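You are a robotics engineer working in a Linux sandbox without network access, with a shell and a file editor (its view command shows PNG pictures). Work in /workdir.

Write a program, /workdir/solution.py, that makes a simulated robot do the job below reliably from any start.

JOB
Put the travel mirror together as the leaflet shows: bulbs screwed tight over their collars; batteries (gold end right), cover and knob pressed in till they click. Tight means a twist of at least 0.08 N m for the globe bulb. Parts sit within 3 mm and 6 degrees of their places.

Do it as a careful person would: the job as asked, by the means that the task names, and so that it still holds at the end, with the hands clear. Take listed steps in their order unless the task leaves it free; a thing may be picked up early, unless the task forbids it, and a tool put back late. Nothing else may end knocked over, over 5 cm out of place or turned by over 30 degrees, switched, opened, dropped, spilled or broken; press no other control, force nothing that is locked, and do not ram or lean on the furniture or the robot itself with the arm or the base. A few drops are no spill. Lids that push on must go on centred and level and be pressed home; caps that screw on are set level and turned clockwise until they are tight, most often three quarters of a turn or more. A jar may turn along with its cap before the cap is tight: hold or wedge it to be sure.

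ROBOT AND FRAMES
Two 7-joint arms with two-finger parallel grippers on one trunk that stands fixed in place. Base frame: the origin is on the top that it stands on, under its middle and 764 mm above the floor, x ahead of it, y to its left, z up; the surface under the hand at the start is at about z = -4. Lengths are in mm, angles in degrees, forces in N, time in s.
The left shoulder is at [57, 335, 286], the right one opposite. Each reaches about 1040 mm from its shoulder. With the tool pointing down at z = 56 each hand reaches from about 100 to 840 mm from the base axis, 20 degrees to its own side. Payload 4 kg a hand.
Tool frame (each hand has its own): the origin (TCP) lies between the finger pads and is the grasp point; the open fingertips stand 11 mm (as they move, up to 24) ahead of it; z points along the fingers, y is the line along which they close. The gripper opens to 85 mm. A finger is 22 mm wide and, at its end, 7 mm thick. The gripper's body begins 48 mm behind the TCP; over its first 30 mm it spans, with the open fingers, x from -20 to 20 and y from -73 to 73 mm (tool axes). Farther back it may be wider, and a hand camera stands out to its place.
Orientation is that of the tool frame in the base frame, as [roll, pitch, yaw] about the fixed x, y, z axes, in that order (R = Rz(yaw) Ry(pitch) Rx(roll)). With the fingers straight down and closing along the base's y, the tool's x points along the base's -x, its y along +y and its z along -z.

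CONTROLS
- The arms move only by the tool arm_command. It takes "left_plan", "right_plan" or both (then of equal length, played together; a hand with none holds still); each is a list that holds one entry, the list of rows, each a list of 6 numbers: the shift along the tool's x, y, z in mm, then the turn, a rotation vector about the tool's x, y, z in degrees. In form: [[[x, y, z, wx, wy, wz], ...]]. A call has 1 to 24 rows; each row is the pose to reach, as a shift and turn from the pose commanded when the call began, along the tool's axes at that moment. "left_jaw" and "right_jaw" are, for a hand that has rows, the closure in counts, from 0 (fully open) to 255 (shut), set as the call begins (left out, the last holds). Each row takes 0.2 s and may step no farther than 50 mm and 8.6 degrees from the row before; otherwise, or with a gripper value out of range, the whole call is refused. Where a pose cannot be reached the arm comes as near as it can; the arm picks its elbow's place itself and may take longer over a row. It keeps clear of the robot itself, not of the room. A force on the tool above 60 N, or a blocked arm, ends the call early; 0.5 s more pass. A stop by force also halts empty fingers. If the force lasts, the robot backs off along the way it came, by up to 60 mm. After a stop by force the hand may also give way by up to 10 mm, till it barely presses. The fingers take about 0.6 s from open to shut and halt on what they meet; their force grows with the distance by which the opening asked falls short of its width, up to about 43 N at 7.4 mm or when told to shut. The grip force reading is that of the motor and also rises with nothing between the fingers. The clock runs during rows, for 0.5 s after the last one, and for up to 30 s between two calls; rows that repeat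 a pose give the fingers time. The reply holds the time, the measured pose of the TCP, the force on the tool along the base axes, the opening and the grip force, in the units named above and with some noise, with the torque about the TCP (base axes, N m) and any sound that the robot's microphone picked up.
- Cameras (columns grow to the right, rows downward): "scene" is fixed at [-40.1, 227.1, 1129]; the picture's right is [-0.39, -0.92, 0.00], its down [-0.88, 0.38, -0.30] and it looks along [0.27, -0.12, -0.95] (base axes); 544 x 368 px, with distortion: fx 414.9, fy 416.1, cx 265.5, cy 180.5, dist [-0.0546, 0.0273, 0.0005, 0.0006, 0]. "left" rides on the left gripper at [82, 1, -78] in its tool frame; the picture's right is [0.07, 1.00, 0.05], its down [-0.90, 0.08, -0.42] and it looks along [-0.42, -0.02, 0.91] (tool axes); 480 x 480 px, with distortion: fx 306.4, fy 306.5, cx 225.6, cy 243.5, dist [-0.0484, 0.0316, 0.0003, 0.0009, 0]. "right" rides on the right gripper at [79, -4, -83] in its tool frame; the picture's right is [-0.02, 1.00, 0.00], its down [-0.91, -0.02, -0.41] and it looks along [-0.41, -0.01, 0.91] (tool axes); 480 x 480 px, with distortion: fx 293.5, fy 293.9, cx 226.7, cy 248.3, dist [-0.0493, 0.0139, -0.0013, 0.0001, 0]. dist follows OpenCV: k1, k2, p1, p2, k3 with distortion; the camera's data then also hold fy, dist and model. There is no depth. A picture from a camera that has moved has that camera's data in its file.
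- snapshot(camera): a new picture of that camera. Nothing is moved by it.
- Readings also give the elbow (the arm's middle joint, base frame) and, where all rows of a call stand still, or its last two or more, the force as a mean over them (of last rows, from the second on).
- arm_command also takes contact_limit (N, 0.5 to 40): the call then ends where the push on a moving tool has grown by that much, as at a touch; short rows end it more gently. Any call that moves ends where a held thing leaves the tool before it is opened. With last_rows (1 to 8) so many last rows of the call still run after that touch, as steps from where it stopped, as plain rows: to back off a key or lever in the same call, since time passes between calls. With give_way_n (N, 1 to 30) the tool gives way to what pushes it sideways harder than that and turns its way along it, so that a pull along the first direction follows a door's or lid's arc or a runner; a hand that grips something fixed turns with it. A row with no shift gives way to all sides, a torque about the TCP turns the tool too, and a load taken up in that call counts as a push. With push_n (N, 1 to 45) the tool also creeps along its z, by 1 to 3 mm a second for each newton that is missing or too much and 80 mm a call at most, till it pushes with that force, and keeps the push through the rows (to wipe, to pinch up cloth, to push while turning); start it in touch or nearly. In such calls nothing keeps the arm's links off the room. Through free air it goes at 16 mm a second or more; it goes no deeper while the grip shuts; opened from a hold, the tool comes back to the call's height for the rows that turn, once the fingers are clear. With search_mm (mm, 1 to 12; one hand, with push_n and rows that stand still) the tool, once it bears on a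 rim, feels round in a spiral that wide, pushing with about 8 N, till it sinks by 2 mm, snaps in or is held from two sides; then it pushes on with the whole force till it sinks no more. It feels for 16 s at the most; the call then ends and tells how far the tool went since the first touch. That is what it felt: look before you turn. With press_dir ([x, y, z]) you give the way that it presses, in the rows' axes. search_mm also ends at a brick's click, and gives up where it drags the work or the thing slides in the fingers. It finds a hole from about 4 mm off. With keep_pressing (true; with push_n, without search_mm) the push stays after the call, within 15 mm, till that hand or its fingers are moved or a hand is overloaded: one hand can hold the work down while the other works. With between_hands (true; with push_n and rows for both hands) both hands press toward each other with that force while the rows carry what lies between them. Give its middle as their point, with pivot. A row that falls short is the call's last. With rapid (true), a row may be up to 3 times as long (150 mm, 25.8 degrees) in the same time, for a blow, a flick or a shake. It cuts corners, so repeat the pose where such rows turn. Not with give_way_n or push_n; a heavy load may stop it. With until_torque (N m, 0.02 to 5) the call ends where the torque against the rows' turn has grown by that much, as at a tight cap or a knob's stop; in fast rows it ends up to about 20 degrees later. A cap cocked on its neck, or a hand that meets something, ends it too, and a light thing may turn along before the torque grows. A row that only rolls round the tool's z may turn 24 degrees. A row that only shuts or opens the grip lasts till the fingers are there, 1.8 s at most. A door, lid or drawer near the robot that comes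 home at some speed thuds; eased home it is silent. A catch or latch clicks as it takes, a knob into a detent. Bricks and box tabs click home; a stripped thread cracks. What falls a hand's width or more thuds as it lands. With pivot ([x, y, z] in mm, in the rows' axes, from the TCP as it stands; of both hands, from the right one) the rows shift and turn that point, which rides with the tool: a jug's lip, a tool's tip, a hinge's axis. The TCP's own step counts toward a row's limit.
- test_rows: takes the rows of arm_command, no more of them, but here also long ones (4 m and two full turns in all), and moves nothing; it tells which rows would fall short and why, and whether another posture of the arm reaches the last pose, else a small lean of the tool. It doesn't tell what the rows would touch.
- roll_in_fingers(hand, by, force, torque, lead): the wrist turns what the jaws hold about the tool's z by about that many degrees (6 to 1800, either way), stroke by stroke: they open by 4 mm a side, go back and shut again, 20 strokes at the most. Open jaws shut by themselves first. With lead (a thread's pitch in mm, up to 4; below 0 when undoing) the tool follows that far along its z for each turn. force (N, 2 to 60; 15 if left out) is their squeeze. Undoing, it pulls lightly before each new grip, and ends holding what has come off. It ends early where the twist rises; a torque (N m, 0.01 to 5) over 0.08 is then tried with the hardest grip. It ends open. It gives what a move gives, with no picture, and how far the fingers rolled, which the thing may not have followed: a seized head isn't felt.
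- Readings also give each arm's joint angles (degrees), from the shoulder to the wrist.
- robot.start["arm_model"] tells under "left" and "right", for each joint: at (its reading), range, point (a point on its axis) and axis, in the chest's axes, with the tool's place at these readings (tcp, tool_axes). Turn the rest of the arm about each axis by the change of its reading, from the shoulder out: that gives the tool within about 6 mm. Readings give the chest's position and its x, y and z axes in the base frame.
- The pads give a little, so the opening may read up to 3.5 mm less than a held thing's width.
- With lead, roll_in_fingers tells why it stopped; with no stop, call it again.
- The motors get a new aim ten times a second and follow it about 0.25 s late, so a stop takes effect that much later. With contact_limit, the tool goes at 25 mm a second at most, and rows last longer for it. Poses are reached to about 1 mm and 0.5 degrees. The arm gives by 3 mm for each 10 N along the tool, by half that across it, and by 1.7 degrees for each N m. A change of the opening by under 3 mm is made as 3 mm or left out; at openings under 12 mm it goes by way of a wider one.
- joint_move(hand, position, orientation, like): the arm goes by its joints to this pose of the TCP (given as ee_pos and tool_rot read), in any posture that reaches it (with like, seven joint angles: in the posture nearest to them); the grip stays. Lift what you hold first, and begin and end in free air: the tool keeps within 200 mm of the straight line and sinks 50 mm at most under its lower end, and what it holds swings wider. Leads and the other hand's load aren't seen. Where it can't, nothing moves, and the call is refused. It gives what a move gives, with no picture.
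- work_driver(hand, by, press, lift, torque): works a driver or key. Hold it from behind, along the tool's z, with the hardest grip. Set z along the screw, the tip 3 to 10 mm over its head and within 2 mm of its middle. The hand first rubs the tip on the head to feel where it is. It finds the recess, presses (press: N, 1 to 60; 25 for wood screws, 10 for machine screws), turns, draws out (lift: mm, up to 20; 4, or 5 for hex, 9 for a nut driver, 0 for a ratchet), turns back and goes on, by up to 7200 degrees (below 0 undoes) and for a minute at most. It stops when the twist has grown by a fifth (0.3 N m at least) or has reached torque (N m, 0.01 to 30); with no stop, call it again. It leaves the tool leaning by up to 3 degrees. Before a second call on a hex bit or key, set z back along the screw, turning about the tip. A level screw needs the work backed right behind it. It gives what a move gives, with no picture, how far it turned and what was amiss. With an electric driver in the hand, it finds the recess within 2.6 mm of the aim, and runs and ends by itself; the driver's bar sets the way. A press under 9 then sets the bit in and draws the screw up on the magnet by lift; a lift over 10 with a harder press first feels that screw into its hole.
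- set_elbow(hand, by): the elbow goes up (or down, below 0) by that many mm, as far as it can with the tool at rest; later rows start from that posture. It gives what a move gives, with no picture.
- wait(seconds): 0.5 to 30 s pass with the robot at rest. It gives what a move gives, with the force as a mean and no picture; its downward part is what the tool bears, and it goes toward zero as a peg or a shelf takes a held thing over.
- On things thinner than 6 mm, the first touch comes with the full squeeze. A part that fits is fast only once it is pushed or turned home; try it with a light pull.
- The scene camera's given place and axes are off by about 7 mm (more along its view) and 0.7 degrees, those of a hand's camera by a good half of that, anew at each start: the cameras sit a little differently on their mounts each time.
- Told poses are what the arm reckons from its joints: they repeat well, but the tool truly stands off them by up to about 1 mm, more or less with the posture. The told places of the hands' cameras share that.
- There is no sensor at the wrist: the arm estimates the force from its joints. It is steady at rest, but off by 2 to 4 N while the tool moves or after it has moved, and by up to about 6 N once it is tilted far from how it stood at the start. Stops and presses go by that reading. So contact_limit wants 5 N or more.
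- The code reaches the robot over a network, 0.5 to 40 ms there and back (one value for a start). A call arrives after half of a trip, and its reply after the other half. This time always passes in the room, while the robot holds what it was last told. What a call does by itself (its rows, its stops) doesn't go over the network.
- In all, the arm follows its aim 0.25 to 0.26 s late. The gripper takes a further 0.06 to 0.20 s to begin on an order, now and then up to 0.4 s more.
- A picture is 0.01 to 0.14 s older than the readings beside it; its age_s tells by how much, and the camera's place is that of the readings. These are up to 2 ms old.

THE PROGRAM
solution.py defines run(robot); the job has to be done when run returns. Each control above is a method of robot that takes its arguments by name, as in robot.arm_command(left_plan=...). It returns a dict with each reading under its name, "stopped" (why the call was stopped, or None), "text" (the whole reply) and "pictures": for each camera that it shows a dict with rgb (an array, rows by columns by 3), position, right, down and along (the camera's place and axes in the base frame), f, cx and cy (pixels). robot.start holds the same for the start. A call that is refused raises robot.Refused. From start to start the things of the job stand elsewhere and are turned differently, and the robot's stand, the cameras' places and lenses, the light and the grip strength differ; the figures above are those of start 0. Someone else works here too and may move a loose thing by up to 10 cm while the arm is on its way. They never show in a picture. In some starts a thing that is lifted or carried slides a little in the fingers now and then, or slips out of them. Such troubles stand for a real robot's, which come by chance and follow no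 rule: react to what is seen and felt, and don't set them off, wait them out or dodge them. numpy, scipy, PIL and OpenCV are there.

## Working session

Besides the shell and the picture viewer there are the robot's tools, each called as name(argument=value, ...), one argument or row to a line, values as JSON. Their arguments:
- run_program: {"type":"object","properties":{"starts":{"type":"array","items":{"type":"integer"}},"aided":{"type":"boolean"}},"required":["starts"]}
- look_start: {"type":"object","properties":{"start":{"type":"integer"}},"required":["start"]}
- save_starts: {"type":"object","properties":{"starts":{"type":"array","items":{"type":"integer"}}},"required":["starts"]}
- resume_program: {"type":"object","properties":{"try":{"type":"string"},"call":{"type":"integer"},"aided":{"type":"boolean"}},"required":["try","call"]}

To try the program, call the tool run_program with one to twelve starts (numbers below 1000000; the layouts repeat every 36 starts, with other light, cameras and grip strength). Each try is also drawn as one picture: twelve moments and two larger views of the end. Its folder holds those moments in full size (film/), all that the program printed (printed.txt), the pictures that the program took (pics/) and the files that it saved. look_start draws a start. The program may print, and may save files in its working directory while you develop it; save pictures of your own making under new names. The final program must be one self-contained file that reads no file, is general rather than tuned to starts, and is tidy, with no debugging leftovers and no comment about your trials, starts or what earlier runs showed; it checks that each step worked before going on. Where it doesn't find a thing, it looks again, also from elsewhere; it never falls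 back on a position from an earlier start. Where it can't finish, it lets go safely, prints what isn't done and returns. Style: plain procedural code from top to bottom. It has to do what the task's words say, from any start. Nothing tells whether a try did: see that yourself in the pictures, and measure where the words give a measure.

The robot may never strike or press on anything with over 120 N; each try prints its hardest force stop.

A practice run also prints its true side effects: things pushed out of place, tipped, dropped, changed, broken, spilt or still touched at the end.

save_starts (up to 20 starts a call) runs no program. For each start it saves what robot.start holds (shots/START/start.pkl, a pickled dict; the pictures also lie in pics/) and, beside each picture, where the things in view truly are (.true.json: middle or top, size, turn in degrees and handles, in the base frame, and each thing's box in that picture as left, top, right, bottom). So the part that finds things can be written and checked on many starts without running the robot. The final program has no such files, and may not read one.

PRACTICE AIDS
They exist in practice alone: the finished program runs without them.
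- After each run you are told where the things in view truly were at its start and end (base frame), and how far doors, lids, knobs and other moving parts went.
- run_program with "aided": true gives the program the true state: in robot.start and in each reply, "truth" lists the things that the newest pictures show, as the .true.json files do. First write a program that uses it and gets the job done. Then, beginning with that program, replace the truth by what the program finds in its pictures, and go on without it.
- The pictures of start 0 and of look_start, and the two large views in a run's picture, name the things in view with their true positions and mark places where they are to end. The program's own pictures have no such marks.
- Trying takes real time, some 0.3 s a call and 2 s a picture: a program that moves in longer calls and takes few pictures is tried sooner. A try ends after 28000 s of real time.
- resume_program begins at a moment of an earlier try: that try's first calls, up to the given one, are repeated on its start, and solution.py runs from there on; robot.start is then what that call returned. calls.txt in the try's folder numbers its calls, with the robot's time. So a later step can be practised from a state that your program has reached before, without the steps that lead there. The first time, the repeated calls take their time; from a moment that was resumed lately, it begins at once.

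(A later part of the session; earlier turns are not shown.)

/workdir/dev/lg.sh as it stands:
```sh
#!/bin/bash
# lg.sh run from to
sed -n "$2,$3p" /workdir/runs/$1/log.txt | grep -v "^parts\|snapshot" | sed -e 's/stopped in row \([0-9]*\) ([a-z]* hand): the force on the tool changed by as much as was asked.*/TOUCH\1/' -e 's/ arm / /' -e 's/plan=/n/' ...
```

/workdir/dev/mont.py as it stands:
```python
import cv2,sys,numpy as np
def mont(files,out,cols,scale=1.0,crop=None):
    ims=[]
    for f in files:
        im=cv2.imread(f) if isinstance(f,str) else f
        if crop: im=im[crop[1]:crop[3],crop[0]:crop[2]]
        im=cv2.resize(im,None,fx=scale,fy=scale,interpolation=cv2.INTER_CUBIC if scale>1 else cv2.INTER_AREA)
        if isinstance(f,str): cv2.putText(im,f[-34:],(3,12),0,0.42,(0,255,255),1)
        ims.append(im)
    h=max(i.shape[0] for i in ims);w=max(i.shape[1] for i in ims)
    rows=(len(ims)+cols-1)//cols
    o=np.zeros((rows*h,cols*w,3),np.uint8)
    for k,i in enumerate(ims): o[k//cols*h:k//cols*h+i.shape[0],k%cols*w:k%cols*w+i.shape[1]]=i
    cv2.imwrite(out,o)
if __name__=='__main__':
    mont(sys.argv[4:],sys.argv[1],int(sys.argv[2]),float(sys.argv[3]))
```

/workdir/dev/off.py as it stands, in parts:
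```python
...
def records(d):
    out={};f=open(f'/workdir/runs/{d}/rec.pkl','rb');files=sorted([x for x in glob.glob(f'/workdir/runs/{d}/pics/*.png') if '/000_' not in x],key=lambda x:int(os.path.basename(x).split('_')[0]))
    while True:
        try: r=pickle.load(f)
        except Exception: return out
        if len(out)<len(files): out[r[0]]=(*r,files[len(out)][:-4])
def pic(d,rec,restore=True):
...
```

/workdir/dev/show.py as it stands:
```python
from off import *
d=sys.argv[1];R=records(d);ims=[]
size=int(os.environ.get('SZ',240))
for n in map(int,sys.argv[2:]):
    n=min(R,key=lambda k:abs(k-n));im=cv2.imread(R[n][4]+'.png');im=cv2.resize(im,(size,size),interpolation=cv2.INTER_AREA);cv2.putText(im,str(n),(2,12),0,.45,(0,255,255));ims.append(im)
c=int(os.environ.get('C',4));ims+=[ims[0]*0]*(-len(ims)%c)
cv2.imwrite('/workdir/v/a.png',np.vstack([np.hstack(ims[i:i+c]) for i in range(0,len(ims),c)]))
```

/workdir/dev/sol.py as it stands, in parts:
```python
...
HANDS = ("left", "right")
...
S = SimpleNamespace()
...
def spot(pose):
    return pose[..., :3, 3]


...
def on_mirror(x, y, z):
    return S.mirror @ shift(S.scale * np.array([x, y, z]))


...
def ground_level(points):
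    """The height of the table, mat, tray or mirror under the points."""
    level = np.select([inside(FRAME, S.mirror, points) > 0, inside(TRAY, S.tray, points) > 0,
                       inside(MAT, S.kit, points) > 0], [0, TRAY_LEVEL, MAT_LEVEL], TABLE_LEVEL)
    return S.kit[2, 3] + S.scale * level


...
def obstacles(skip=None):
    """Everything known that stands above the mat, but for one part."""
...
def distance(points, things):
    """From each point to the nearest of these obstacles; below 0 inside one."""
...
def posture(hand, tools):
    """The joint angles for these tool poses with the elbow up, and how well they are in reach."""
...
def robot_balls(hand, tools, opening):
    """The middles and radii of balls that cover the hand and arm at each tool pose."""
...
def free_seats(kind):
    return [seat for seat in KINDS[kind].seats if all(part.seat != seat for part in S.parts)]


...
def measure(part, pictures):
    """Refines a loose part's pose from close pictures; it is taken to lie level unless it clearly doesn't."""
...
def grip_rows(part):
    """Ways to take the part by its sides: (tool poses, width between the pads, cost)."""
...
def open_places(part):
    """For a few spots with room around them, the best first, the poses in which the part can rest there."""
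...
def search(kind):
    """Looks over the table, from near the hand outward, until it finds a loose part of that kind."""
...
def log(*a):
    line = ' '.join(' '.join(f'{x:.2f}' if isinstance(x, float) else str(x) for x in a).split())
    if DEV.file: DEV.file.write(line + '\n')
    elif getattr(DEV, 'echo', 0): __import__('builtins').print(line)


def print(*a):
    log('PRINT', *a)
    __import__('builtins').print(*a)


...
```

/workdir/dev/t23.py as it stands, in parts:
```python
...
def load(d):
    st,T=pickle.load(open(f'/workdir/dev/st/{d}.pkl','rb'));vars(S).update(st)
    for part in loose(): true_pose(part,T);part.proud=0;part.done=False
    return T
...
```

```bash
cd /workdir; dev/lg.sh 017_start36 688 724 170; cat > dev/t32.py <<'E'
import re,sys,glob
for d in sys.argv[1:]:
    L=open(d+'/log.txt').read().split('\n')
    for i,l in enumerate(L):
        if 'push=5' in l:
            z=lambda l: float(re.search(r'p \[(.*?)\]',l)[1].split(',')[2]); F=lambda l:int(re.search(r'F \[(.*?)\]',l)[1].split()[2]); T=lambda l:float(re.search(r'Tz (\S+)',l)[1])
            h=lambda l: float(l.strip('] ').split()[-1])
            out=f'{d[-2:]} L{i} touch {h(L[i-1]):.1f} after {h(L[i+1]):.1f} n{re.search(r"plan=([0-9]+)",l)[1]}{"T" if "torque" in l else ""} pull dz {z(L[i+3])-z(L[i+2]):.1f} F{F(L[i+3])} |'
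            seen=0
            for m in L[i+4:]:
                if 'unti=0.2' in m:
                    r=re.search(r'stopped in row (\d+)',m)
                    out+=(' c' if 'plan=5' in m else ' ')+(r[1] if r else '-')
                if 'in seat' in m:
                    seen+=1
                    if seen==2: out+=' z'+m.split('err')[-1].split(']')[0].split()[-1];break
                if 'PRINT' in m: out+=m;break
            print(out)
E
python3 dev/t32.py runs/017*
```

```text
#505 t698 l n1,cont=7 p [358.4, 211.5, 82.3] F [1 2 2] Tz 0.03 op 36.7/30 j [ 41 26 25 128 -21 31 -89] TOUCH1
over place [ 0.58 -0.44 7.23]
#506 t704 l n23,push=5,unti=0.3 p [358.2, 212.7, 80.9] F [0 7 5] Tz -0.03 op 36.4/30 j [ 0 27 -27 127 25 30 48]
over place [0.56 2.13 5.83]
#507 t705 l n1 p [358.2, 212.6, 80.9] F [1 6 0] Tz -0.05 op 36.7/30 j [ 0 27 -27 127 25 30 48]
#508 t706 l n4 p [358.0, 212.6, 81.8] F [ 3 5 -6] Tz -0.02 op 36.4/30 j [ 0 27 -27 127 25 30 48]
#509 t707 l n3 p [358.2, 212.6, 80.8] F [ 3 6 -2] Tz -0.07 op 36.4/30 j [ 0 28 -27 127 25 30 48]
over place [0.53 2.01 5.73]
#510 t708 l n2,jaw=119 p [358.3, 212.6, 80.8] F [2 1 2] Tz -0.08 op 45.1/0 j [ 0 28 -28 127 25 30 48]
#511 t710 l n3 p [357.9, 210.6, 133.3] F [0 2 1] Tz -0.21 op 45.1/0 j [ -5 20 -34 124 18 39 54]
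#513 t715 l n24,jaw=94 p [357.1, 209.4, 132.3] F [0 2 3] Tz -0.10 op 54.0/0 j [ 32 17 13 125 -6 38 -104]
#514 t716 l n2,jaw=94 p [357.1, 209.5, 128.3] F [1 0 4] Tz -0.07 op 54.0/0 j [ 32 18 13 125 -6 37 -104]
#515 t717 l n1 p [357.5, 211.0, 127.1] F [-1 2 3] Tz 0.04 op 54.0/0 j [ 32 18 13 125 -6 37 -103]
follow [ 0.15 0.18 -0.12 -0.07 0.14] [0.54]
follow [-0.04 0.01 -0. -0.03 0.14] [0.43]
in seat bulb [-0.5 0.03 0.99] [0.01 0.02 0.1 ] [0.86] TRUE err [-0.1 -1.9 -0.6] tilt 0
#517 t719 l n2,cont=9,jaw=118 p [358.2, 211.0, 79.0] F [1 1 3] Tz -0.16 op 45.9/0 j [ 30 25 10 129 -10 27 -100]
#518 t721 l n2,jaw=154 p [358.2, 211.0, 79.0] F [1 1 3] Tz -0.14 op 36.1/17 j [ 30 25 10 129 -10 27 -100]
#519 t723 l n12,unti=0.2 p [357.3, 211.5, 78.7] F [-1 4 2] Tz 0.10 op 36.1/17 j [ 16 25 -7 128 6 27 -62] stopped in row 4 (left hand): the torque grew by the amount asked
#520 t724 l n5,unti=0.2 p [357.1, 211.8, 78.6] F [1 2 3] Tz -0.02 op 36.1/17 j [ 13 25 -11 128 10 27 -51]
#521 t725 l n3,jaw=121 p [357.8, 211.1, 78.4] F [0 3 2] Tz 0.07 op 45.1/0 j [ 19 25 -4 128 3 27 -70]
#522 t727 l n3 p [357.4, 210.7, 78.2] F [0 1 2] Tz -0.11 op 45.1/0 j [ 42 26 28 129 -25 30 -85]
#523 t728 l n2,jaw=154 p [358.4, 210.7, 78.7] F [2 0 2] Tz -0.07 op 36.7/17 j [ 42 26 27 128 -24 30 -84]
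#524 t732 l n12,unti=0.2 p [358.9, 212.3, 76.7] F [1 5 5] Tz 0.05 op 36.7/18 j [-18 39 -57 127 52 42 86]
#525 t734 l n1,jaw=121 p [357.9, 210.8, 76.7] F [0 1 3] Tz -0.13 op 44.5/0 j [-18 39 -57 127 52 42 85]
#526 t738 l n13 p [358.2, 210.6, 76.5] F [1 2 3] Tz -0.13 op 44.5/0 j [ 54 30 44 129 -38 34 -71]
#527 t740 l n2,jaw=154 p [358.0, 210.6, 76.6] F [1 1 3] Tz -0.15 op 37.2/18 j [ 54 30 44 129 -38 34 -71]
#528 t744 l n12,unti=0.2 p [357.0, 212.6, 75.9] F [-1 2 4] Tz -0.22 op 37.2/18 j [ 10 26 -15 128 14 27 8] stopped in row 8 (left hand): the torque grew by the amount aske
#529 t746 l n5,unti=0.2 p [357.1, 212.8, 75.8] F [1 1 3] Tz 0.09 op 37.2/18 j [ 8 27 -18 128 18 28 17] stopped in row 5 (left hand): the torque grew by the amount asked; 
#530 t747 l n3 p [357.2, 212.8, 75.8] F [-1 3 0] Tz -0.03 op 37.2/17 j [ 7 27 -18 128 18 28 18]
#531 t748 l n2,jaw=116 p [357.1, 212.8, 75.8] F [-1 3 0] Tz -0.05 op 45.9/0 j [ 7 27 -18 128 18 28 18]
#532 t749 l n3 p [357.1, 212.9, 126.6] F [0 3 2] Tz -0.24 op 45.9/0 j [ 3 20 -23 124 13 38 23]
follow [-0.32 -0.23 0.37 0.16 0.24] [0.75]
follow [ 0.31 -0.07 0. -0.02 0.14] [0.55]
in seat bulb [-0.89 -0.04 2.82] [ 0.06 -0.02 -0.15] [0.93] TRUE err [-0.4 -0.8 -3. ] tilt 0
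36 L602 touch 8.5 after 7.2 n23 pull dz 0.3 F-6 | - 4 c- - - 7 c5 z-0.2
36 L689 touch 7.2 after 5.8 n23 pull dz 0.9 F-6 | 4 c- - 8 c5 z-3.
36 L774 touch 8.1 after 7.0 n23 pull dz 1.6 F-7 | 11 c- - - 8 c3 z-0.1
36 L885 touch 9.4 after 8.1 n23 pull dz 0.0 F-3 | - - - 10 c3 z-0.2
36 L1000 touch 9.3 after 7.7 n23 pull dz 0.0 F-6 | - - - 9 c4 z0.
36 L1081 touch 9.0 after 7.6 n23 pull dz 0.7 F-5 | - - - 11 c5 z0.4
37 L1134 touch 8.7 after 7.6 n23 pull dz 0.1 F-5 | - - - 8 c5 z-1.5
42 L734 touch 7.8 after 6.4 n23 pull dz 0.3 F-7 | - - - 6 c4 z0.2
42 L818 touch 7.6 after 6.3 n23 pull dz 0.5 F-7 | - - - 5 c5 z0.6
42 L945 touch 7.6 after 5.8 n23 pull dz 1.9 F-9 | - - 12 c5 z-0.5
42 L1035 touch 7.3 after 5.8 n23 pull dz 0.1 F-5 | - - - 3 c3 z0.1
45 L653 touch 9.6 after 8.1 n23 pull dz 0.0 F-5 | - - 6 c- - - 7 c3 z0.2
45 L779 touch 10.9 after 9.4 n23 pull dz 0.3 F-10 | - 9 c- - - 12 c4 z0.2
45 L869 touch 11.4 after 11.2 n23T pull dz 0.1 F-8 | - 8 c- - - - 12 c- 3 c5 z-0.6
45 L987 touch 9.8 after 8.3 n23 pull dz 0.3 F-8 | - - 3 c- - 3 c- - 10 c3 z0.4
45 L1084 touch 10.9 after 9.7 n23 pull dz 0.0 F-5 | - - 11 c- 6 c- 8 c- 5 c- 6 c- 3 c5 z-0.3
45 L1256 touch 10.4 after 8.5 n23 pull dz 0.0 F-8 | - - 7 c- 12 c- 11 c- 9 c4 z0.3
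46 L583 touch 7.8 after 6.6 n23 pull dz 0.2 F-9 | - - - 2 c4 z-0.1
46 L641 touch 7.2 after 5.3 n23 pull dz 0.0 F-6 | - - 12 c3 z-0.6
46 L719 touch 8.6 after 8.1 n8 pull dz 0.2 F-10 | - - - 4 c4 z-0.8
46 L835 touch 8.3 after 7.3 n23 pull dz 0.0 F-5 | 8 c- - - 5 c3 z-0.2
46 L967 touch 7.5 after 6.3 n23 pull dz 0.1 F-3 | - - 12 c3 z-0.
46 L1048 touch 7.0 after 5.9 n23 pull dz 0.0 F-6 | - - 12 c3 z-0.
54 L646 touch 7.2 after 5.9 n23 pull dz 0.0 F-5 | - - - 2 c4 z-0.3
54 L730 touch 7.2 after 5.9 n23 pull dz 1.4 F-7 | - - - 2 c3 z-0.1
54 L831 touch 7.4 after 5.8 n23 pull dz 0.0 F-7 | - - 12 c4 z-0.3
54 L911 touch 6.6 after 5.3 n23 pull dz 0.0 F-6 | - - 12 c4 z-0.4
54 L1015 touch 7.9 after 6.7 n23 pull dz 0.2 F-6 | 6 c- - - 8 c4 z-0.2
59 L627 touch 8.6 after 7.2 n23 pull dz 0.1 F-5 | - - - 12 c5 z0.8
59 L686 touch 6.4 after 5.2 n23 pull dz 0.0 F-4 | - - - - 3 c4 z0.6
59 L788 touch 7.1 after 5.6 n23 pull dz 0.0 F-5 | - - - - 3 c4 z0.1
59 L923 touch 9.7 after 8.3 n23 pull dz 0.0 F-2 | - 3 c- - - 6 c3 z0.7
59 L1095 touch 8.9 after 7.7 n23 pull dz 0.0 F0 | - - - 9 c4 z0.6
59 L1177 touch 9.2 after 7.8 n23 pull dz 0.0 F-1 | - - - 11 c3 z0.5
61 L1042 touch 10.2 after 8.2 n23 pull dz 0.0 F-4 |PRINT Trouble: the right arm stopped: stopped in row 1 (right hand): the arm was blocked (upper arm on something outside); the commanded pose is now the measured one
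64 L472 touch 9.0 after 7.5 n23 pull dz 0.0 F-6 | - - - 12 c2 z-0.1
64 L530 touch 8.9 after 7.4 n23 pull dz 0.0 F-4 | - - - 12 c3 z0.4
64 L635 touch 8.7 after 7.3 n23 pull dz 1.2 F-8 | - 12 c- - 12 c3 z-0.2
64 L751 touch 8.8 after 7.0 n23 pull dz 0.0 F-5 | 5 c- - 3 c- - - 4 c5 z-0.1
64 L845 touch 8.4 after 7.0 n23 pull dz 0.1 F-5 | 5 c- - - 3 c- - 5 c3 z-0.
64 L961 touch 8.2 after 7.0 n23 pull dz 0.0 F-7 | - - - 10 c- 4 c3 z0.3
67 L666 touch 4.5 after 3.7 n23 pull dz 0.0 F-2 | - - - 3 c- 2 c5 z-0.3
67 L729 touch 7.3 after 6.3 n23 pull dz 0.0 F-6 | - - - 5 c5 z0.1
67 L811 touch 7.0 after 5.8 n23 pull dz 1.1 F-8 | - - - 3 c4 z-0.5
67 L911 touch 7.7 after 6.2 n23 pull dz 0.0 F0 | 3 c- - - 2 c- 7 c4 z-0.1
67 L1007 touch 6.2 after 5.1 n23 pull dz 0.0 F-8 | 9 c- - - 8 c4 z0.1
67 L1091 touch 7.3 after 6.2 n23 pull dz 0.0 F-7 | - - - 6 c5 z0.2
69 L798 touch 8.7 after 6.8 n23 pull dz 0.0 F-4 | - - - 11 c3 z-0.5
69 L856 touch 8.9 after 7.3 n23 pull dz 0.1 F-6 | - - - 10 c5 z-0.5
69 L915 touch 7.6 after 6.6 n23 pull dz 0.0 F-7 | - - - 4 c- 7 c4 z-0.3
69 L1051 touch 7.7 after 6.2 n23 pull dz 0.0 F-3 | - - - 10 c5 z0.1
69 L1133 touch 8.3 after 7.1 n23 pull dz 0.0 F-7 | 10 c- - - 12 c5 z0.5
```

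```bash
cd /workdir; grep -n "===== cover" runs/017_start36/log.txt | head -3; dev/lg.sh 017_start36 186 245 190; grep -n snapshot runs/017_start36/log.txt | sed -n 28,40p | tr '\n' ' '
```

```text
197:===== cover [233.16 383.9 13.04] -> [ -28. -106. 9.7]
215:===== cover [236.8 247.5 25.84] -> [ -28. -106. 9.7]
225:===== cover [227.79 300.4 13.47] -> [ -28. -106. 9.7]
#145 t209 r n3 p [226.1, 43.8, 109.3] F [1 0 1] Tz 0.34 op 22.1/0 j [ 61 29 -7 110 5 42 18]
#147 t211 r n4,jaw=255 p [226.4, 43.5, 80.7] F [ 4 -1 1] Tz 0.32 op 0.0/23 j [ 60 32 -7 112 6 36 19]
#148 t212 r n1,cont=8 p [226.8, 42.6, 67.2] F [ 3 -2 1] Tz 0.34 op 0.0/24 j [ 61 34 -7 112 6 34 19] TOUCH1
#149 t213 r n4 p [226.9, 43.6, 66.3] F [ 1 -5 12] Tz 0.33 op 0.0/19 j [ 61 34 -7 112 6 34 19]
#150 t215 r n4 p [226.6, 43.5, 62.2] F [ 0 -6 19] Tz 0.38 op 0.0/20 j [ 61 34 -7 112 6 33 18] heard: snap
pressed 3.96 -1.04 snap
#151 t216 r n4 p [225.6, 44.5, 106.9] F [1 0 2] Tz 0.18 op 0.0/24 j [ 60 29 -8 110 6 41 19]
follow [ 0.18 -0.27 -0.27 -0. 0.15] [0.82]
follow [ 0.07 0.04 0.01 -0. 0.13] [0.9]
in seat battery [ 1.04 -0.15 1. ] [0.03 0.09 0.57] [0.83] TRUE err [-0.3 1.1 0.4] tilt 10
===== cover [233.16 383.9 13.04] -> [ -28. -106. 9.7]
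#154 t219 r n11,jaw=0 p [256.8, 336.2, 173.9] F [ 2 -1 1] Tz 0.38 op 85.1/0 j [ 62 55 -8 48 -14 70 -2]
free fit [0.38] 0.26 [1.]
measured cover [232.92 384.66 13.71] 0.00 [1.]
plan cover seat right cost 9.74 lean 12.00 w 26.88 [228.05 124.51 34.95]
#157 t223 r n10,jaw=108 p [232.8, 416.4, 78.3] F [ 1 -4 1] Tz 0.45 op 49.3/0 j [75 69 -3 30 0 68 12]
free fit [1.04] 0.20 [1. 1.]
measured cover [232.64 384.56 13.71] 0.00 [1. 1.]
#159 t225 r n2,cont=9,jaw=144 p [232.7, 416.1, 32.3] F [-1 0 2] Tz 0.36 op 37.2/0 j [75 72 -3 33 0 63 12]
#160 t226 r n2,jaw=255 p [232.9, 415.8, 33.1] F [-1 -1 2] Tz 0.29 op 27.2/29 j [75 72 -3 33 0 63 12]
#161 t228 r n1,cont=12 p [232.8, 416.0, 53.2] F [ 1 -1 1] Tz 0.27 op 27.2/29 j [75 71 -3 32 0 66 12]
#163 t230 r n11 p [236.8, 247.5, 117.9] F [ 1 -2 2] Tz 0.29 op 0.0/22 j [67 42 -6 82 1 44 16] stopped in row 7 (right hand): the held thing left the tool; the commanded pose is now the measu
PRINT Trouble: the part slipped out of the fingers
#164 t231 r n2,jaw=228 p [237.1, 247.6, 117.8] F [ 0 -1 2] Tz 0.27 op 10.1/0 j [67 42 -6 82 1 44 16]
#165 t232 r n3 p [236.7, 247.3, 167.9] F [1 0 0] Tz 0.28 op 10.1/0 j [67 39 -7 79 1 51 16]
===== cover [236.8 247.5 25.84] -> [ -28. -106. 9.7]
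#167 t235 r n15,jaw=0 p [291.8, 248.7, 187.2] F [3 0 3] Tz 0.16 op 85.1/0 j [ 56 62 -29 31 13 99 111]
#170 t239 r n12,jaw=0 p [265.7, 200.0, 266.5] F [2 0 3] Tz 0.38 op 85.1/0 j [ 48 36 -24 68 -1 73 56]
PRINT Trouble: the cover is not where it was seen
#172 t241 r n2,jaw=0 p [265.7, 200.1, 266.4] F [2 0 3] Tz 0.39 op 85.1/0 j [ 48 37 -24 68 -1 73 56]
#173 t242 r n3 p [265.1, 200.3, 316.9] F [ 4 -1 2] Tz 0.38 op 85.1/0 j [ 49 35 -24 60 -1 81 55]
===== cover [227.79 300.4 13.47] -> [ -28. -106. 9.7]
#175 t245 r n14,jaw=0 p [235.9, 217.1, 161.1] F [ 0 -1 4] Tz 0.21 op 85.1/0 j [ 49 34 -18 98 -22 30 16]
#178 t248 r n10,jaw=0 p [229.0, 245.3, 253.7] F [ 1 -1 3] Tz 0.22 op 85.1/0 j [ 60 35 -15 71 -1 63 21]
PRINT Trouble: the cover is not where it was seen
#180 t250 r n2,jaw=0 p [229.0, 245.3, 253.8] F [ 1 -1 3] Tz 0.21 op 85.1/0 j [ 60 35 -15 71 -1 63 21]
#181 t251 r n3 p [228.3, 245.8, 304.4] F [ 2 -1 3] Tz 0.42 op 85.1/0 j [ 60 33 -16 64 -1 71 20]
===== cover [229.05 288.06 14.09] -> [ -28. -106. 9.7]
#183 t253 r n6,jaw=0 p [230.4, 233.3, 175.6] F [2 2 3] Tz 0.35 op 85.1/0 j [ 60 37 -14 82 -1 49 23]
#186 t256 r n10,jaw=0 p [275.0, 239.7, 129.6] F [2 2 4] Tz 0.57 op 85.1/0 j [ 45 55 -17 65 -21 67 12]
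free fit [-4.16 16.52] 1.01 [0.64 0.08]
measured cover [229.44 285.71 13.71] 0.00 [0.74 0.06]
PRINT Trouble: the cover is not where it was seen
#188 t257 r n2,jaw=0 p [275.1, 239.6, 129.5] F [2 2 4] Tz 0.57 op 85.1/0 j [ 45 55 -17 65 -21 67 12]
#189 t258 r n3 p [275.2, 239.9, 180.3] F [3 0 3] Tz 0.46 op 85.1/0 j [ 45 51 -17 62 -21 73 9]
155:#126 snapshot right 162:#130 snapshot right 168:#133 snapshot right 175:#139 snapshot right 193:#152 snapshot right 199:#155 snapshot right 205:#158 snapshot right 217:#168 snapshot right 220:#171 snapshot right 227:#176 snapshot right 230:#179 snapshot right 237:#184 snapshot right 240:#187 snapshot right 
```

```bash
cd /workdir; export OMP_NUM_THREADS=1; C=3 SZ=400 python3 dev/show.py 017_start36 155 171 187
```

```text
(no output)
```

View /workdir/v/a.png

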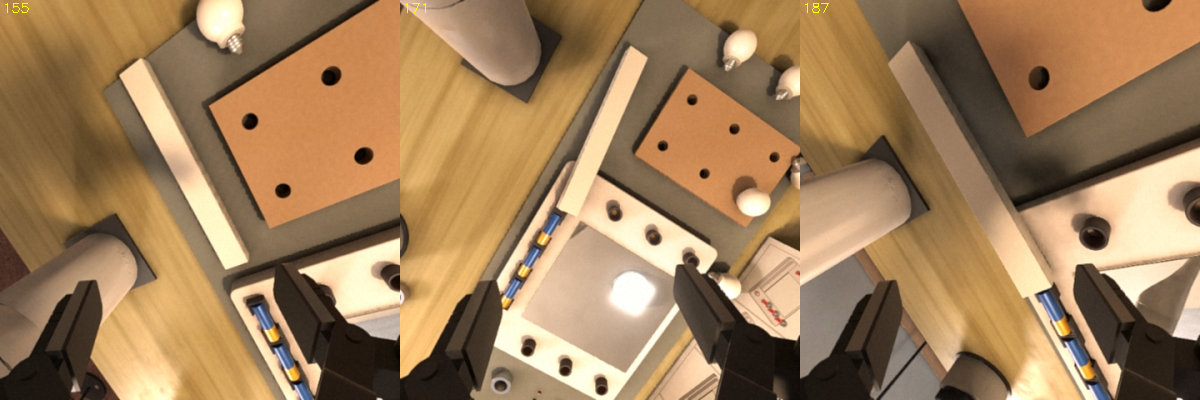

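```bash
cd /workdir; for s in 36 42 45 46 54 59 61 64 67 69; do echo "== $s"; grep -n "PRINT" runs/017_start$s/log.txt | sed -e 's/PRINT Trouble: //' -e 's/the //g' | cut -c1-60 | awk -F: '{k=$2; if(k!=p){printf "%s; ", $0} else printf "%s ", $1; p=k}'; echo; done; grep -B3 "left the tool" runs/017*/log.txt | grep "left the tool" | sed -e 's/runs.017_start//' | cut -c1-120
```

```text
== 36
212:part slipped out of fingers; 222:cover is not where it was seen; 232 243 254 265 276 287 314 430:left arm stopped: out of reach; 511:part slipped out of fingers; 551:collar is not where it was seen; 1122:PRINT Not done: 1 x cover.; 
== 42
433:part slipped out of fingers; 443:collar is not where it was seen; 488:no hand can look at that place; 501 626 627 638:no way was found to take bulb; 680:fingers did not close on bulb's sides; 873:part slipped out of fingers; 988:bulb is not where it was seen; 1081:no way was found to take bulb; 1092 1103 1114 1125 1136 1147 1158 1169 1180 1191 1222:PRINT Not done: 1 x collar.; 1223 
== 45
196:no way was found to take battery; 209 220 229 275 284 295:battery is not where it was seen; 306:no way was found to take battery; 318 329:battery is not where it was seen; 340 352:no way was found to take battery; 361 372:battery is not where it was seen; 383 394 405 708:no way was found to take bulb; 1151:bulb is not where it was seen; 1162 1172 1208:bulb lies otherwise than it seemed; 1307:PRINT Not done: 1 x battery.; 1308 
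== 46
74:battery lies otherwise than it seemed; 193:battery is not where it was seen; 204 215 226 377:left arm stopped: out of reach; 912:bulb is not where it was seen; 922:PRINT Taking another viewpoint: it found no way there; n; 
== 54
105:no way was found to take battery; 115 124 221 232 243 254 267 278 289 300 311 324 335 346 357 368 782:bulb lies otherwise than it seemed; 1067 1078:no way was found to take bulb; 1093:bulb lies otherwise than it seemed; 1119:bulb does not go down where it was to be set; 1128 1136 1144 1153 1154:bulb could not be set down; 1161:PRINT Not done: 1 x battery.; 1162 1163 
== 59
213:right arm stopped: out of reach; 230 247 264 282 301 318 335 352 555:left arm stopped: out of reach; 572 736:no way was found to take bulb; 838 876:bulb is not where it was seen; 973 984:no way was found to take bulb; 999:bulb lies otherwise than it seemed; 1010:no way was found to take bulb; 1047:bulb is not where it was seen; 1217:PRINT Not done: 1 x cover.; 
== 61
73:right arm stopped: out of reach; 188 205 216:battery is not where it was seen; 233:right arm stopped: out of reach; 258 275 286:battery is not where it was seen; 297 313:it found no way there; nothing moved; 334:right arm stopped: out of reach; 351 368 389 406 422:no way was found to take battery; 642:right arm stopped: out of reach; 659 676 693 709:it found no way there; nothing moved; 729 746:right arm stopped: out of reach; 763 780 797 816 833 850 870:part slipped out of fingers; 881:collar is not where it was seen; 896:it found no way there; nothing moved; 904:PRINT Taking another viewpoint: it found no way there; n; 919:right arm stopped: out of reach; 937:it found no way there; nothing moved; 954 971 999 1016 1052:right arm stopped: stopped in row 1 (right hand): arm w; 1062:bulb does not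 stand upright in its socket; 1074:bulb is not where it was seen; 1087:no way was found to take bulb; 1104:fingers met something on their way to bulb; 1135:bulb does not go down where it was to be set; 1149 1163 1177 1190 1191:bulb could not be set down; 1200:PRINT Not done: 1 x battery.; 1201 1202 1203 
== 64

== 67
77:battery is not where it was seen; 192:no way was found to take battery; 203 214 225 236 250 261 272 283 294 307 318 329 340 351 426:collar does not go over its socket; 861:bulb lies otherwise than it seemed; 1130:PRINT Not done: 1 x battery.; 1131 
== 69
593:collar is not where it was seen; 603 676:left arm stopped: out of reach; 686:collar is not where it was seen; 1174:PRINT Not done: 1 x collar.; 1175 
36/log.txt:#163 t230 arm r plan=11 p [236.8, 247.5, 117.9] F [ 1 -2 2] Tz 0.29 op 0.0/22 j [67 42 -6 82 1 44 16] stopped
36/log.txt:#375 t504 arm l plan=19 p [315.4, -115.7, 115.8] F [1 2 2] Tz 0.02 op 0.0/18 j [ 66 38 10 89 -8 53 -65] stopp
37/log.txt:#545 t771 arm l plan=24 p [433.9, 412.8, 248.7] F [0 0 0] Tz -0.08 op 0.0/24 j [ 15 15 35 103 -9 65 10] stopp
42/log.txt:#308 t467 arm r plan=24 p [275.9, -309.9, 311.8] F [ 1 1 -1] Tz -0.03 op 0.0/32 j [ 9 3 15 107 -8 91 -4] stop
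42/log.txt:#696 t1117 arm l plan=19 p [618.6, 308.8, 240.1] F [-1 -1 2] Tz -0.01 op 0.0/31 j [ 10 38 17 65 -11 80 -40] s
61/log.txt:#642 t935 arm r plan=13 p [217.3, 336.8, 114.1] F [ 0 -1 -1] Tz -0.05 op 0.0/29 j [ 73 61 -3 43 -3 75 -109] s
```

```bash
cd /workdir; export OMP_NUM_THREADS=1; sed -n 186,196p runs/017_start45/log.txt | cut -c1-150; sed -n 98,105p runs/017_start54/log.txt | cut -c1-150;sed -n 214,221p runs/017_start54/log.txt | cut -c1-150; sed -n 184,192p runs/017_start67/log.txt | cut -c1-150; sed -n 184,194p runs/017_start46/log.txt | cut -c1-150; sed -n 584,594p runs/017_start69/log.txt | cut -c1-150
```

```text
#158 snapshot left
follow [-0.02 -0.09 -0.23 -0.01 0.45] [0.91]
follow [-0.04 -0.01 0.02 0.01 0.43] [0.96]
in seat battery [-2.07 0.13 0.97] [-0. -0.12 0.09] [0.76] TRUE err [0.1 0.4 0. ] tilt 53
===== battery [470.62 172.65 4.54] -> [ 0.9 -106. 7. ]
#160 t253 arm l plan=17,jaw=0 p [424.6, 134.7, 122.9] F [-1 0 1] Tz -0.02 op 85.1/0 j [ 72 33 48 114 -17 38 -52]
#161 snapshot left
parts bul[304,-92] bul[434,61] bul[492,-116] col[381,-618] bat[460,-585] kno[546,-558] kno[271,-326] kno[629,-400] col[383,-723] col[327,-738] col[314
free fit [-0.12] 7.70 [0.66]
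measured battery [470.38 173.71 4.19] 0.00 [0.7] TRUE err [219.4 404.7 -31.8] tilt 8
PRINT Trouble: no way was found to take the battery
#90 t155 arm l plan=24,jaw=0 p [519.7, 121.2, 344.1] F [ 1 -1 0] Tz 0.10 op 85.3/0 j [-16 33 -68 76 31 80 -13]
#91 t159 arm l plan=16,jaw=0 p [254.0, -183.7, 119.6] F [ 1 -3 0] Tz 0.02 op 85.3/0 j [ 32 50 -59 97 54 47 -25]
#92 t159 arm l plan=1 p [256.0, -184.5, 122.6] F [ 0 -3 0] Tz 0.01 op 85.3/0 j [ 32 50 -60 96 54 48 -24]
#93 snapshot left
parts cov[302,515] col[7,88] bul[394,562] bul[370,385] bul[475,548] bul[552,557] bul[565,429] bul[510,331] kno[246,269] col[226,-49] col[149,-96] bat[
free fit [0.33] 2.51 [1.]
measured battery [ 256.77 -238.64 5.28] 0.00 [1.] TRUE err [ 0.8 0.4 -0.7] tilt 0
PRINT Trouble: no way was found to take the battery
#172 t278 arm r plan=12,jaw=0 p [307.2, -103.4, 135.1] F [ 0 -1 0] Tz 0.03 op 85.3/0 j [ -1 18 -35 132 -14 24 69]
#173 snapshot right
parts cov[302,515] col[7,88] bul[394,562] bul[370,385] bul[475,548] bul[552,557] bul[565,429] bul[510,331] kno[246,269] col[226,-50] col[147,-96] bat[
#175 t280 arm r plan=8,jaw=0 p [307.2, -25.8, 142.5] F [ 0 -1 0] Tz 0.00 op 85.3/0 j [ 50 32 -11 99 16 64 20]
#176 snapshot right
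free fit [-0.32] 0.65 [0.88 0.96]
measured battery [309.3 -51.59 14.01] 0.00 [0.9 0.96] TRUE err [ 1.3 0.4 -1. ] tilt 10
PRINT Trouble: no way was found to take the battery
in seat battery [-2.56 0.28 0.95] [-0.01 -0.15 -0.29] [0.69] TRUE err [ 0.3 -0.1 0.7] tilt 12
===== battery [ 312.83 -546.19 -2.23] -> [ 58.7 -106. 7. ]
#147 t218 arm r plan=14,jaw=0 p [324.0, -492.8, 123.8] F [0 1 2] Tz 0.15 op 84.9/0 j [ -8 15 12 134 24 27 -98]
#148 t218 arm r plan=1 p [325.8, -492.0, 124.0] F [-1 1 2] Tz 0.15 op 84.9/0 j [ -8 15 12 134 24 27 -98]
#149 snapshot right
parts cov[226,178] bul[358,61] bul[339,270] col[233,-467] col[299,-401] col[299,-467] kno[468,-367] col[71,-446] col[145,-149] bul[302,193] bul[375,19
free fit [-0.5] 2.51 [0.93]
measured battery [ 313.09 -547.56 -1.92] 0.00 [0.93] TRUE err [ 0.1 -0.6 0.1] tilt 21
PRINT Trouble: no way was found to take the battery
===== battery [ 364.47 -289.54 1.39] -> [ 58.7 -106. 7. ]
#146 t222 arm r plan=20,jaw=0 p [358.6, -346.9, 122.3] F [ 0 0 -1] Tz 0.15 op 85.0/0 j [-22 19 -5 127 -19 40 117]
#147 t223 arm r plan=1 p [362.4, -346.0, 122.4] F [ 0 0 -1] Tz 0.17 op 85.0/0 j [-21 20 -5 126 -19 40 117]
#148 snapshot right
parts cov[187,446] bul[341,460] bul[292,519] bul[415,459] bul[463,376] bul[435,516] bul[381,541] col[253,-80] col[186,-146] col[253,-146] kno[425,-116
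#150 t227 arm r plan=16,jaw=0 p [368.7, -239.2, 125.2] F [-1 0 0] Tz 0.10 op 85.0/0 j [ 31 25 -11 123 39 50 101]
#151 snapshot right
free fit [-4.01 5.07] 11.72 [0.59 0.67]
measured battery [ 365.75 -287.89 9.78] 0.00 [0.8 0.3] TRUE err [-1.2 1.1 3.8] tilt 24
PRINT Trouble: the battery is not where it was seen
#152 t228 arm r plan=2,jaw=0 p [368.7, -239.2, 125.2] F [-1 0 0] Tz 0.10 op 85.0/0 j [ 31 25 -11 123 39 50 101]
#461 snapshot left
parts bul[385,509] bul[522,444] bul[441,326] bul[387,411] bul[562,345] bul[372,342] col[120,-249]
===== collar [ 119.89 -248.67 13.19] -> [126. -37. 8.]
#463 t698 arm l plan=9,jaw=0 p [164.5, -197.5, 127.2] F [ 0 0 -2] Tz -0.06 op 85.2/0 j [ 42 44 -41 94 10 40 12]
#464 snapshot left
parts bul[385,509] bul[522,444] bul[441,326] bul[387,411] bul[562,345] bul[372,342]
#466 t700 arm l plan=6,jaw=0 p [201.5, -196.7, 240.8] F [-1 0 -2] Tz -0.09 op 85.2/0 j [ 37 37 -45 82 6 59 16]
#467 snapshot left
parts bul[385,509] bul[522,444] bul[441,326] bul[387,411] bul[562,345] bul[372,342] col[115,-248]
PRINT Trouble: the collar is not where it was seen
#468 t701 arm l plan=2,jaw=0 p [201.5, -196.8, 240.8] F [-1 0 -2] Tz -0.09 op 85.2/0 j [ 37 37 -45 82 6 59 16]
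```

```bash
cd /workdir; export OMP_NUM_THREADS=1; cat > dev/sh2.py <<'E'
from off import *
ims=[]
for a in sys.argv[1:]:
    d,ns=a.split(':');d=d if '_' in d else os.environ.get('RUN','017')+'_start'+d;R=records(d)
    for n in ns.split(','):
        im=cv2.imread(R[int(n)][-1]+'.png');sz=int(os.environ.get('SZ',400));im=cv2.resize(im,(sz,sz),interpolation=cv2.INTER_AREA)
        cv2.putText(im,d[9:]+':'+n,(2,12),0,.45,(0,255,255));ims.append(im)
C=int(os.environ.get('C',3));ims+=[ims[0]*0]*(-len(ims)%C)
cv2.imwrite('v/a.png',np.vstack([np.hstack(ims[i:i+C]) for i in range(0,len(ims),C)]))
E
python3 dev/sh2.py 45:161 54:93,173 67:149 46:148 69:464
```

```text
(no output)
```

View /workdir/v/a.png

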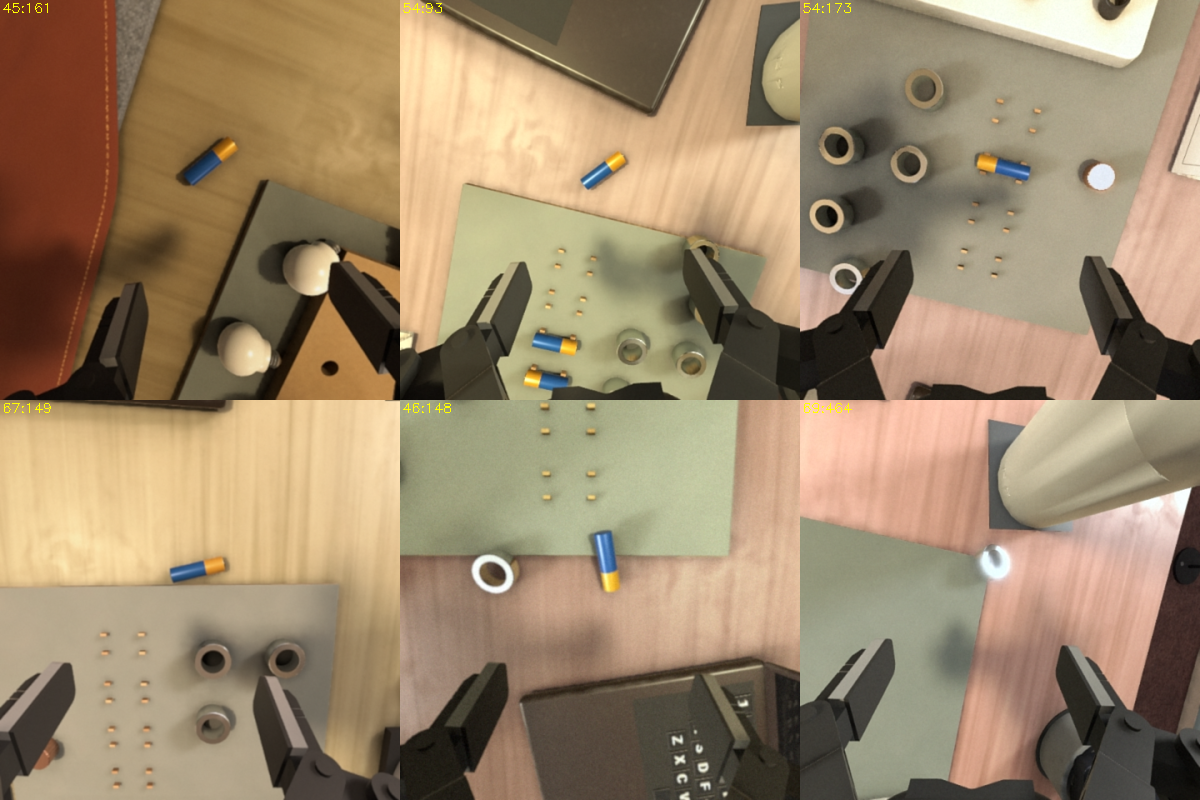

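```bash
cd /workdir; export OMP_NUM_THREADS=1; cat >> dev/off.py <<'E'
def at(d,n):
    d=d if '_' in str(d) else os.environ.get('RUN','017')+f'_start{d}'
    p=pic(d,records(d)[n]);f=sorted(glob.glob(f'/workdir/runs/{d}/st_*.pkl'))[0]
    S.unknown=pickle.load(open(f,'rb'))['unknown'];return p
def near(kind,x,y): return min([p for p in S.parts if p.kind==kind],key=lambda q:norm(spot(q.pose)[:2]-[x,y]))
def why(hand,tools,opening,skip):
    arm=posture(hand,tools);m,r=robot_balls(hand,tools,opening)
    out=[]
    ob=obstacles(skip)
    D=np.array([(distance(m,[o])-r).min(1) for o in ob])
    for i in range(len(tools)):
        out.append(f"sp{arm.spare[i]:.0f} j7 {arm.joints[i,6]:.0f} room {D[:,i].min():.1f}@{D[:,i].argmin()} above {(m[i,:,2]-r-ground_level(m[i])).min():.1f} doubt {(distance(m[i],S.unknown)-r).min():.0f}")
    return out
E
cat > dev/t33.py <<'E'
from off import *
for d,n,xy in ((45,161,(470,173)),(54,93,(256,-238)),(54,176,(309,-51)),(67,149,(313,-547))):
    p=at(d,n);part=near('battery',*xy);measure(part,[p]);seat=free_seats('battery')[0]
    print(d,n,seat,S.shoulder,spot(on_mirror(*seat)))
    rows=grip_rows(part);tools,w,c=rows[len(rows)//2]
    for h in HANDS:
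        print(' ',h,'grip',why(h,tools,w+10,part))
        print(' ',h,'seat',why(h,on_mirror(*seat)@inv(part.pose)@tools,w+8,part))
    print('  open',[spot(x[0])[:2].round() for x in open_places(part)])
E
python3 dev/t33.py
```

```text
45 161 (0.8999999999999915, -106, 7.0) {'left': array([ 60.1, 329.9, 285.9]), 'right': array([  60.1, -330.1,  285.9])} [ 269.39 -342.98   35.04]
  left grip ['sp134 j7 4 room 23.8@4 above 3.0 doubt 33', 'sp134 j7 -176 room 23.8@4 above 3.0 doubt 13']
  left seat ['sp20 j7 8 room -2.8@46 above 2.9 doubt 24', 'sp20 j7 -172 room -2.8@46 above 2.9 doubt 24']
  right grip ['sp74 j7 -76 room 31.0@7 above 3.0 doubt 33', 'sp74 j7 104 room 31.0@7 above 3.0 doubt 13']
  right seat ['sp-24 j7 -77 room -2.8@46 above 2.9 doubt 38', 'sp-24 j7 103 room -2.8@46 above 2.9 doubt 38']
  open [array([471., 172.]), array([383., 157.]), array([266., 138.]), array([119., -67.]), array([149., 119.]), array([ 206., -593.]), array([ 347., -540.]), array([ 435., -525.]), array([ 523., -511.]), array([ 518., -662.])]
54 93 (-56.900000000000006, -106, 7.0) {'left': array([ 60. , 329.9, 285.7]), 'right': array([  60. , -330.1,  285.7])} [246.19 287.67  34.47]
  left grip ['sp34 j7 73 room 26.6@4 above 3.0 doubt 38', 'sp34 j7 -107 room 26.6@4 above 3.0 doubt 38']
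  left seat ['sp-42 j7 92 room -2.0@55 above 2.5 doubt 38', 'sp-42 j7 -88 room -2.0@55 above 2.5 doubt 38']
  right grip ['sp-25 j7 -169 room 28.2@7 above 3.0 doubt 38', 'sp-25 j7 11 room 28.2@7 above 3.0 doubt 38']
  right seat ['sp30 j7 -178 room -2.0@55 above 2.5 doubt 38', 'sp30 j7 2 room -2.0@55 above 2.5 doubt 38']
  open [array([ 383., -155.]), array([ 382., -272.]), array([ 300., -133.]), array([ 299., -251.]), array([ 217., -229.]), array([ 218., -112.]), array([171.,  47.]), array([216., 564.]), array([237., 647.]), array([133., 585.])]
54 176 (-56.900000000000006, -106, 7.0) {'left': array([ 60. , 329.9, 285.7]), 'right': array([  60. , -330.1,  285.7])} [246.43 287.73  34.59]
  left grip ['sp62 j7 137 room 23.6@4 above 3.0 doubt 38', 'sp62 j7 -43 room 23.6@4 above 3.0 doubt 38']
  left seat ['sp-41 j7 92 room -2.1@55 above 2.6 doubt 38', 'sp-41 j7 -88 room -2.1@55 above 2.6 doubt 38']
  right grip ['sp80 j7 117 room 25.4@7 above 3.0 doubt 38', 'sp80 j7 -63 room 25.4@7 above 3.0 doubt 38']
  right seat ['sp30 j7 -178 room -2.1@55 above 2.6 doubt 38', 'sp30 j7 2 room -2.1@55 above 2.6 doubt 38']
  open [array([ 383., -155.]), array([ 307., -106.]), array([ 382., -272.]), array([329., -23.]), array([ 299., -251.]), array([ 238., -147.]), array([ 217., -229.]), array([171.,  47.]), array([216., 564.]), array([237., 647.])]
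67 149 (58.699999999999974, -106, 7.0) {'left': array([ 59.9, 329.8, 285.7]), 'right': array([  59.9, -330.2,  285.7])} [ 231.83 -174.19   28.7 ]
  left grip ['sp-185 j7 93 room 28.4@40 above -5.9 doubt 38', 'sp-185 j7 -87 room 28.4@40 above -5.9 doubt 38']
  left seat ['sp34 j7 18 room 2.9@10 above 3.3 doubt 38', 'sp34 j7 -162 room 2.9@10 above 3.3 doubt 38']
  right grip ['sp88 j7 -126 room 25.4@7 above -5.9 doubt 38', 'sp88 j7 54 room 25.4@7 above -5.9 doubt 38']
  right seat ['sp-5 j7 -132 room 2.9@10 above 3.3 doubt 38', 'sp-5 j7 48 room 2.9@10 above 3.3 doubt 38']
  open [array([ 395., -436.]), array([ 394., -349.]), array([128., -32.]), array([127.,  55.]), array([ 483., -464.]), array([ 219., -351.]), array([ 310., -582.]), array([ 306., -321.]), array([ 397., -581.]), array([ 222., -584.])]
```

```bash
cd /workdir; f(){ dev/lg.sh 017_start$1 $2 $3 $4 | sed -e 's/Tz [^ ]* op [^ ]*//' | grep -v "free fit\|measured"; }; f 36 418 430 250; f 59 196 213 250; f 69 668 676 250; f 61 62 73 250; f 46 368 377 250
```

```text
===== collar [ 143.23 -296.9 3.61] -> [-126. -37. 8.]
#315 t431 l n18,jaw=0 p [195.4, -301.3, 129.9] F [0 0 3]  j [ 57 71 -25 32 -11 92 -69]
plan collar seat left cost 10.51 lean 20.00 w 31.96 [295.44 213.18 32.73]
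#317 test left hand would fall short: row 2, 3, 4, 5, 6 (row 2: joint 6 at its end (1 is at the shoulder); short by 9.0 mm and 5.0 degrees; another posture of the reaches the last pose)
#318 test left hand would fall short: row 5, 6, 7, 8, 9, 10, 11, 12, 13, 14, 15, 16, 17, 18, 19 (row 5: joint 6 at its end (1 is at the shoulder); short by 4.0 mm and 20.0 degrees; another posture of the reaches the last pose)
#319 t433 l n5,jaw=93 p [178.4, -269.5, 340.0] F [1 1 3]  j [ 60 61 -26 14 -15 116 -82]
#320 t435 joi l posi=[137.8, -258.9, 340.0],like=[73.7, 55.3, 0.0, 15.1, -19.5, 118.9, -66.8],orie=[180.0, 20.0, -15.0] p [137.3, -258.8, 339.6] F [2 1 2]  j [ 70 56 -24 17 1 117 -70]
#321 t435 l n7 p [138.7, -261.7, 318.4] F [0 1 2]  j [ 69 55 -24 23 1 112 -70] left hand out of reach, approached as far as the arm can: row 1 (row 1: the arm would meet the other arm; short by 17.0 mm and 0.0 degrees)
PRINT Trouble: the left stopped: out of reach
follow [ 0.22 -0.02 0.14 0.02 0.24] [0.78]
follow [ 0.02 0.05 0.02 -0.02 0.27] [0.81]
in seat battery [1.17 0.02 0.23] [ 0.01 0.03 -0.22] [0.82] TRUE err [ 0.3 0.6 -0.1] tilt 6
===== cover [105.04 144.39 1.81] -> [ -28. -106. 9.7]
#157 t227 r n14,jaw=0 p [99.4, 98.2, 157.9] F [-1 -1 -1]  j [ 42 25 -51 123 42 24 -35]
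#158 t228 r n1 p [101.3, 98.3, 156.2] F [-1 0 -1]  j [ 42 25 -51 123 43 24 -35]
plan cover seat right cost 8.69 lean 0.00 w 26.84 [ 245.46 -128.39 32.41]
#160 test right hand would fall short: row 5, 6 (row 5: the would meet the other arm; short by 145.0 mm and 0.0 degrees; another posture of the arm reaches the last pose)
#161 test right hand would fall short: row 11, 12, 13, 14, 15, 16, 17, 18, 19 (row 11: the would meet the robot's body; short by 3.0 mm and 14.0 degrees; another posture of the arm reaches the last pose)
#162 t230 r n5,jaw=108 p [100.1, 97.3, 339.5] F [ 2 -2 -1]  j [ 13 16 -84 101 18 56 -12]
#163 t234 joi r posi=[105.6, 179.6, 340.0],like=[84.9, 28.0, 0.0, 63.5, -0.0, 88.6, 4.0],orie=[180.0, -0.0, 88.8] p [106.1, 178.5, 340.1] F [ 0 -2 -2]  j [83 28 -2 64 1 88 4]
#164 t236 r n7 p [106.0, 178.9, 211.7] F [ 2 -2 -3]  j [82 32 -3 81 2 67 3] right hand out of reach, approached as far as the arm can: row 4 (row 4: the arm would meet the other arm; short by 28.0 mm and 0.0 degrees)
PRINT Trouble: the right stopped: out of reach
plan collar seat left cost 12.80 lean 12.00 w 31.99 [288.93 4.18 35.98]
#539 t812 r n24 p [188.0, -666.5, 345.3] F [1 0 0]  j [-35 11 44 90 -8 87 22]
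#540 t813 r n5 p [129.3, -723.4, 345.2] F [0 1 0]  j [-41 15 53 87 -12 84 14]
#541 test left hand would fall short: row 21, 22 (row 21: the would meet the other arm; short by 154.0 mm and 0.0 degrees; another posture of the arm reaches the last pose)
#542 test left hand would fall short: row 17, 18, 19, 20, 21 (row 17: joint 3, 7 at its end (1 is at the shoulder); short by 62.0 mm and 309.0 degrees; another posture of the reaches the last pose)
#543 t814 l n1,jaw=93 p [128.2, 723.5, 340.7] F [ 1 0 -1]  j [-91 13 -13 86 3 81 -3]
#544 t822 joi l posi=[121.8, -247.7, 340.0],like=[77.8, 35.4, 0.0, 52.0, -11.4, 88.9, -108.0],orie=[-180.0, 12.0, 30.0] p [121.9, -247.5, 340.0] F [ 2 2 -3]  j [ 77 36 -1 52 -11 89 -108]
#545 t823 l n6 p [122.4, -247.9, 225.2] F [-1 1 -1]  j [ 77 38 -2 69 -11 70 -105] left hand out of reach, approached as far as the arm can: row 3 (row 3: the arm would meet the other arm; short by 20.0 mm and 0.0 degrees)
PRINT Trouble: the left stopped: out of reach
#66 t113 r n9,jaw=0 p [132.5, 210.7, 129.4] F [ 0 0 -1]  j [ 67 32 -18 108 19 19 51]
plan battery spot right cost 8.19 lean 30.00 w 13.66 [382.42 256.67 10.41]
#68 test right hand would fall short: row 10, 11, 12, 13 (row 10: joint 6 at its end (1 is at the shoulder); short by 11.0 mm and 16.0 degrees; no clear posture reaches the last pose from here)
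#69 test right hand would fall short: row 10, 11, 12, 13, 14, 15, 16, 17 (row 10: joint 6, 7 at its end (1 is at the shoulder); short by 2.0 mm and 6.0 degrees; no clear posture reaches the last pose from here)
#70 t116 r n5,jaw=148 p [132.7, 211.0, 340.6] F [-1 1 -2]  j [ 58 19 -31 86 9 55 60]
#71 t123 joi r posi=[121.2, 258.6, 340.0],like=[71.0, 57.3, 0.0, 15.1, -30.0, 120.1, -72.4],orie=[-180.0, 30.0, 11.0] p [120.9, 258.2, 339.2] F [ 0 0 -1]  j [ 66 59 -36 16 1 118 -78]
#72 t124 r n6 p [120.7, 257.3, 333.6] F [ 0 -1 -1]  j [ 66 58 -36 19 1 115 -77] right hand out of reach, approached as far as the arm can: row 1 (row 1: the arm would meet the other arm; short by 38.0 mm and 0.0 degrees)
PRINT Trouble: the right stopped: out of reach
plan collar seat left cost 15.16 lean 12.00 w 33.54 [391.07 266.76 31.26]
#277 t426 r n24 p [337.9, -406.1, 343.7] F [ 0 0 -1]  j [-3 4 16 96 -3 90 51]
#278 t430 r n16 p [130.4, -724.6, 342.4] F [ 1 -1 -1]  j [-41 16 53 87 -13 84 14]
#279 t431 r n1 p [129.5, -724.1, 344.8] F [ 0 -1 0]  j [-40 16 53 87 -13 84 14]
#281 t436 l n24,jaw=88 p [508.7, 129.8, 345.8] F [-2 0 0]  j [ 30 21 14 74 -11 81 -75]
#282 t440 l n23,jaw=88 p [47.2, -222.4, 272.0] F [0 1 0]  j [ 85 29 -2 76 -9 68 -129] left hand out of reach, approached as far as the arm can: row 17 (row 17: the arm would meet the other arm; short by 5.0 mm and 0.0 degrees)
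PRINT Trouble: the left stopped: out of reach
```

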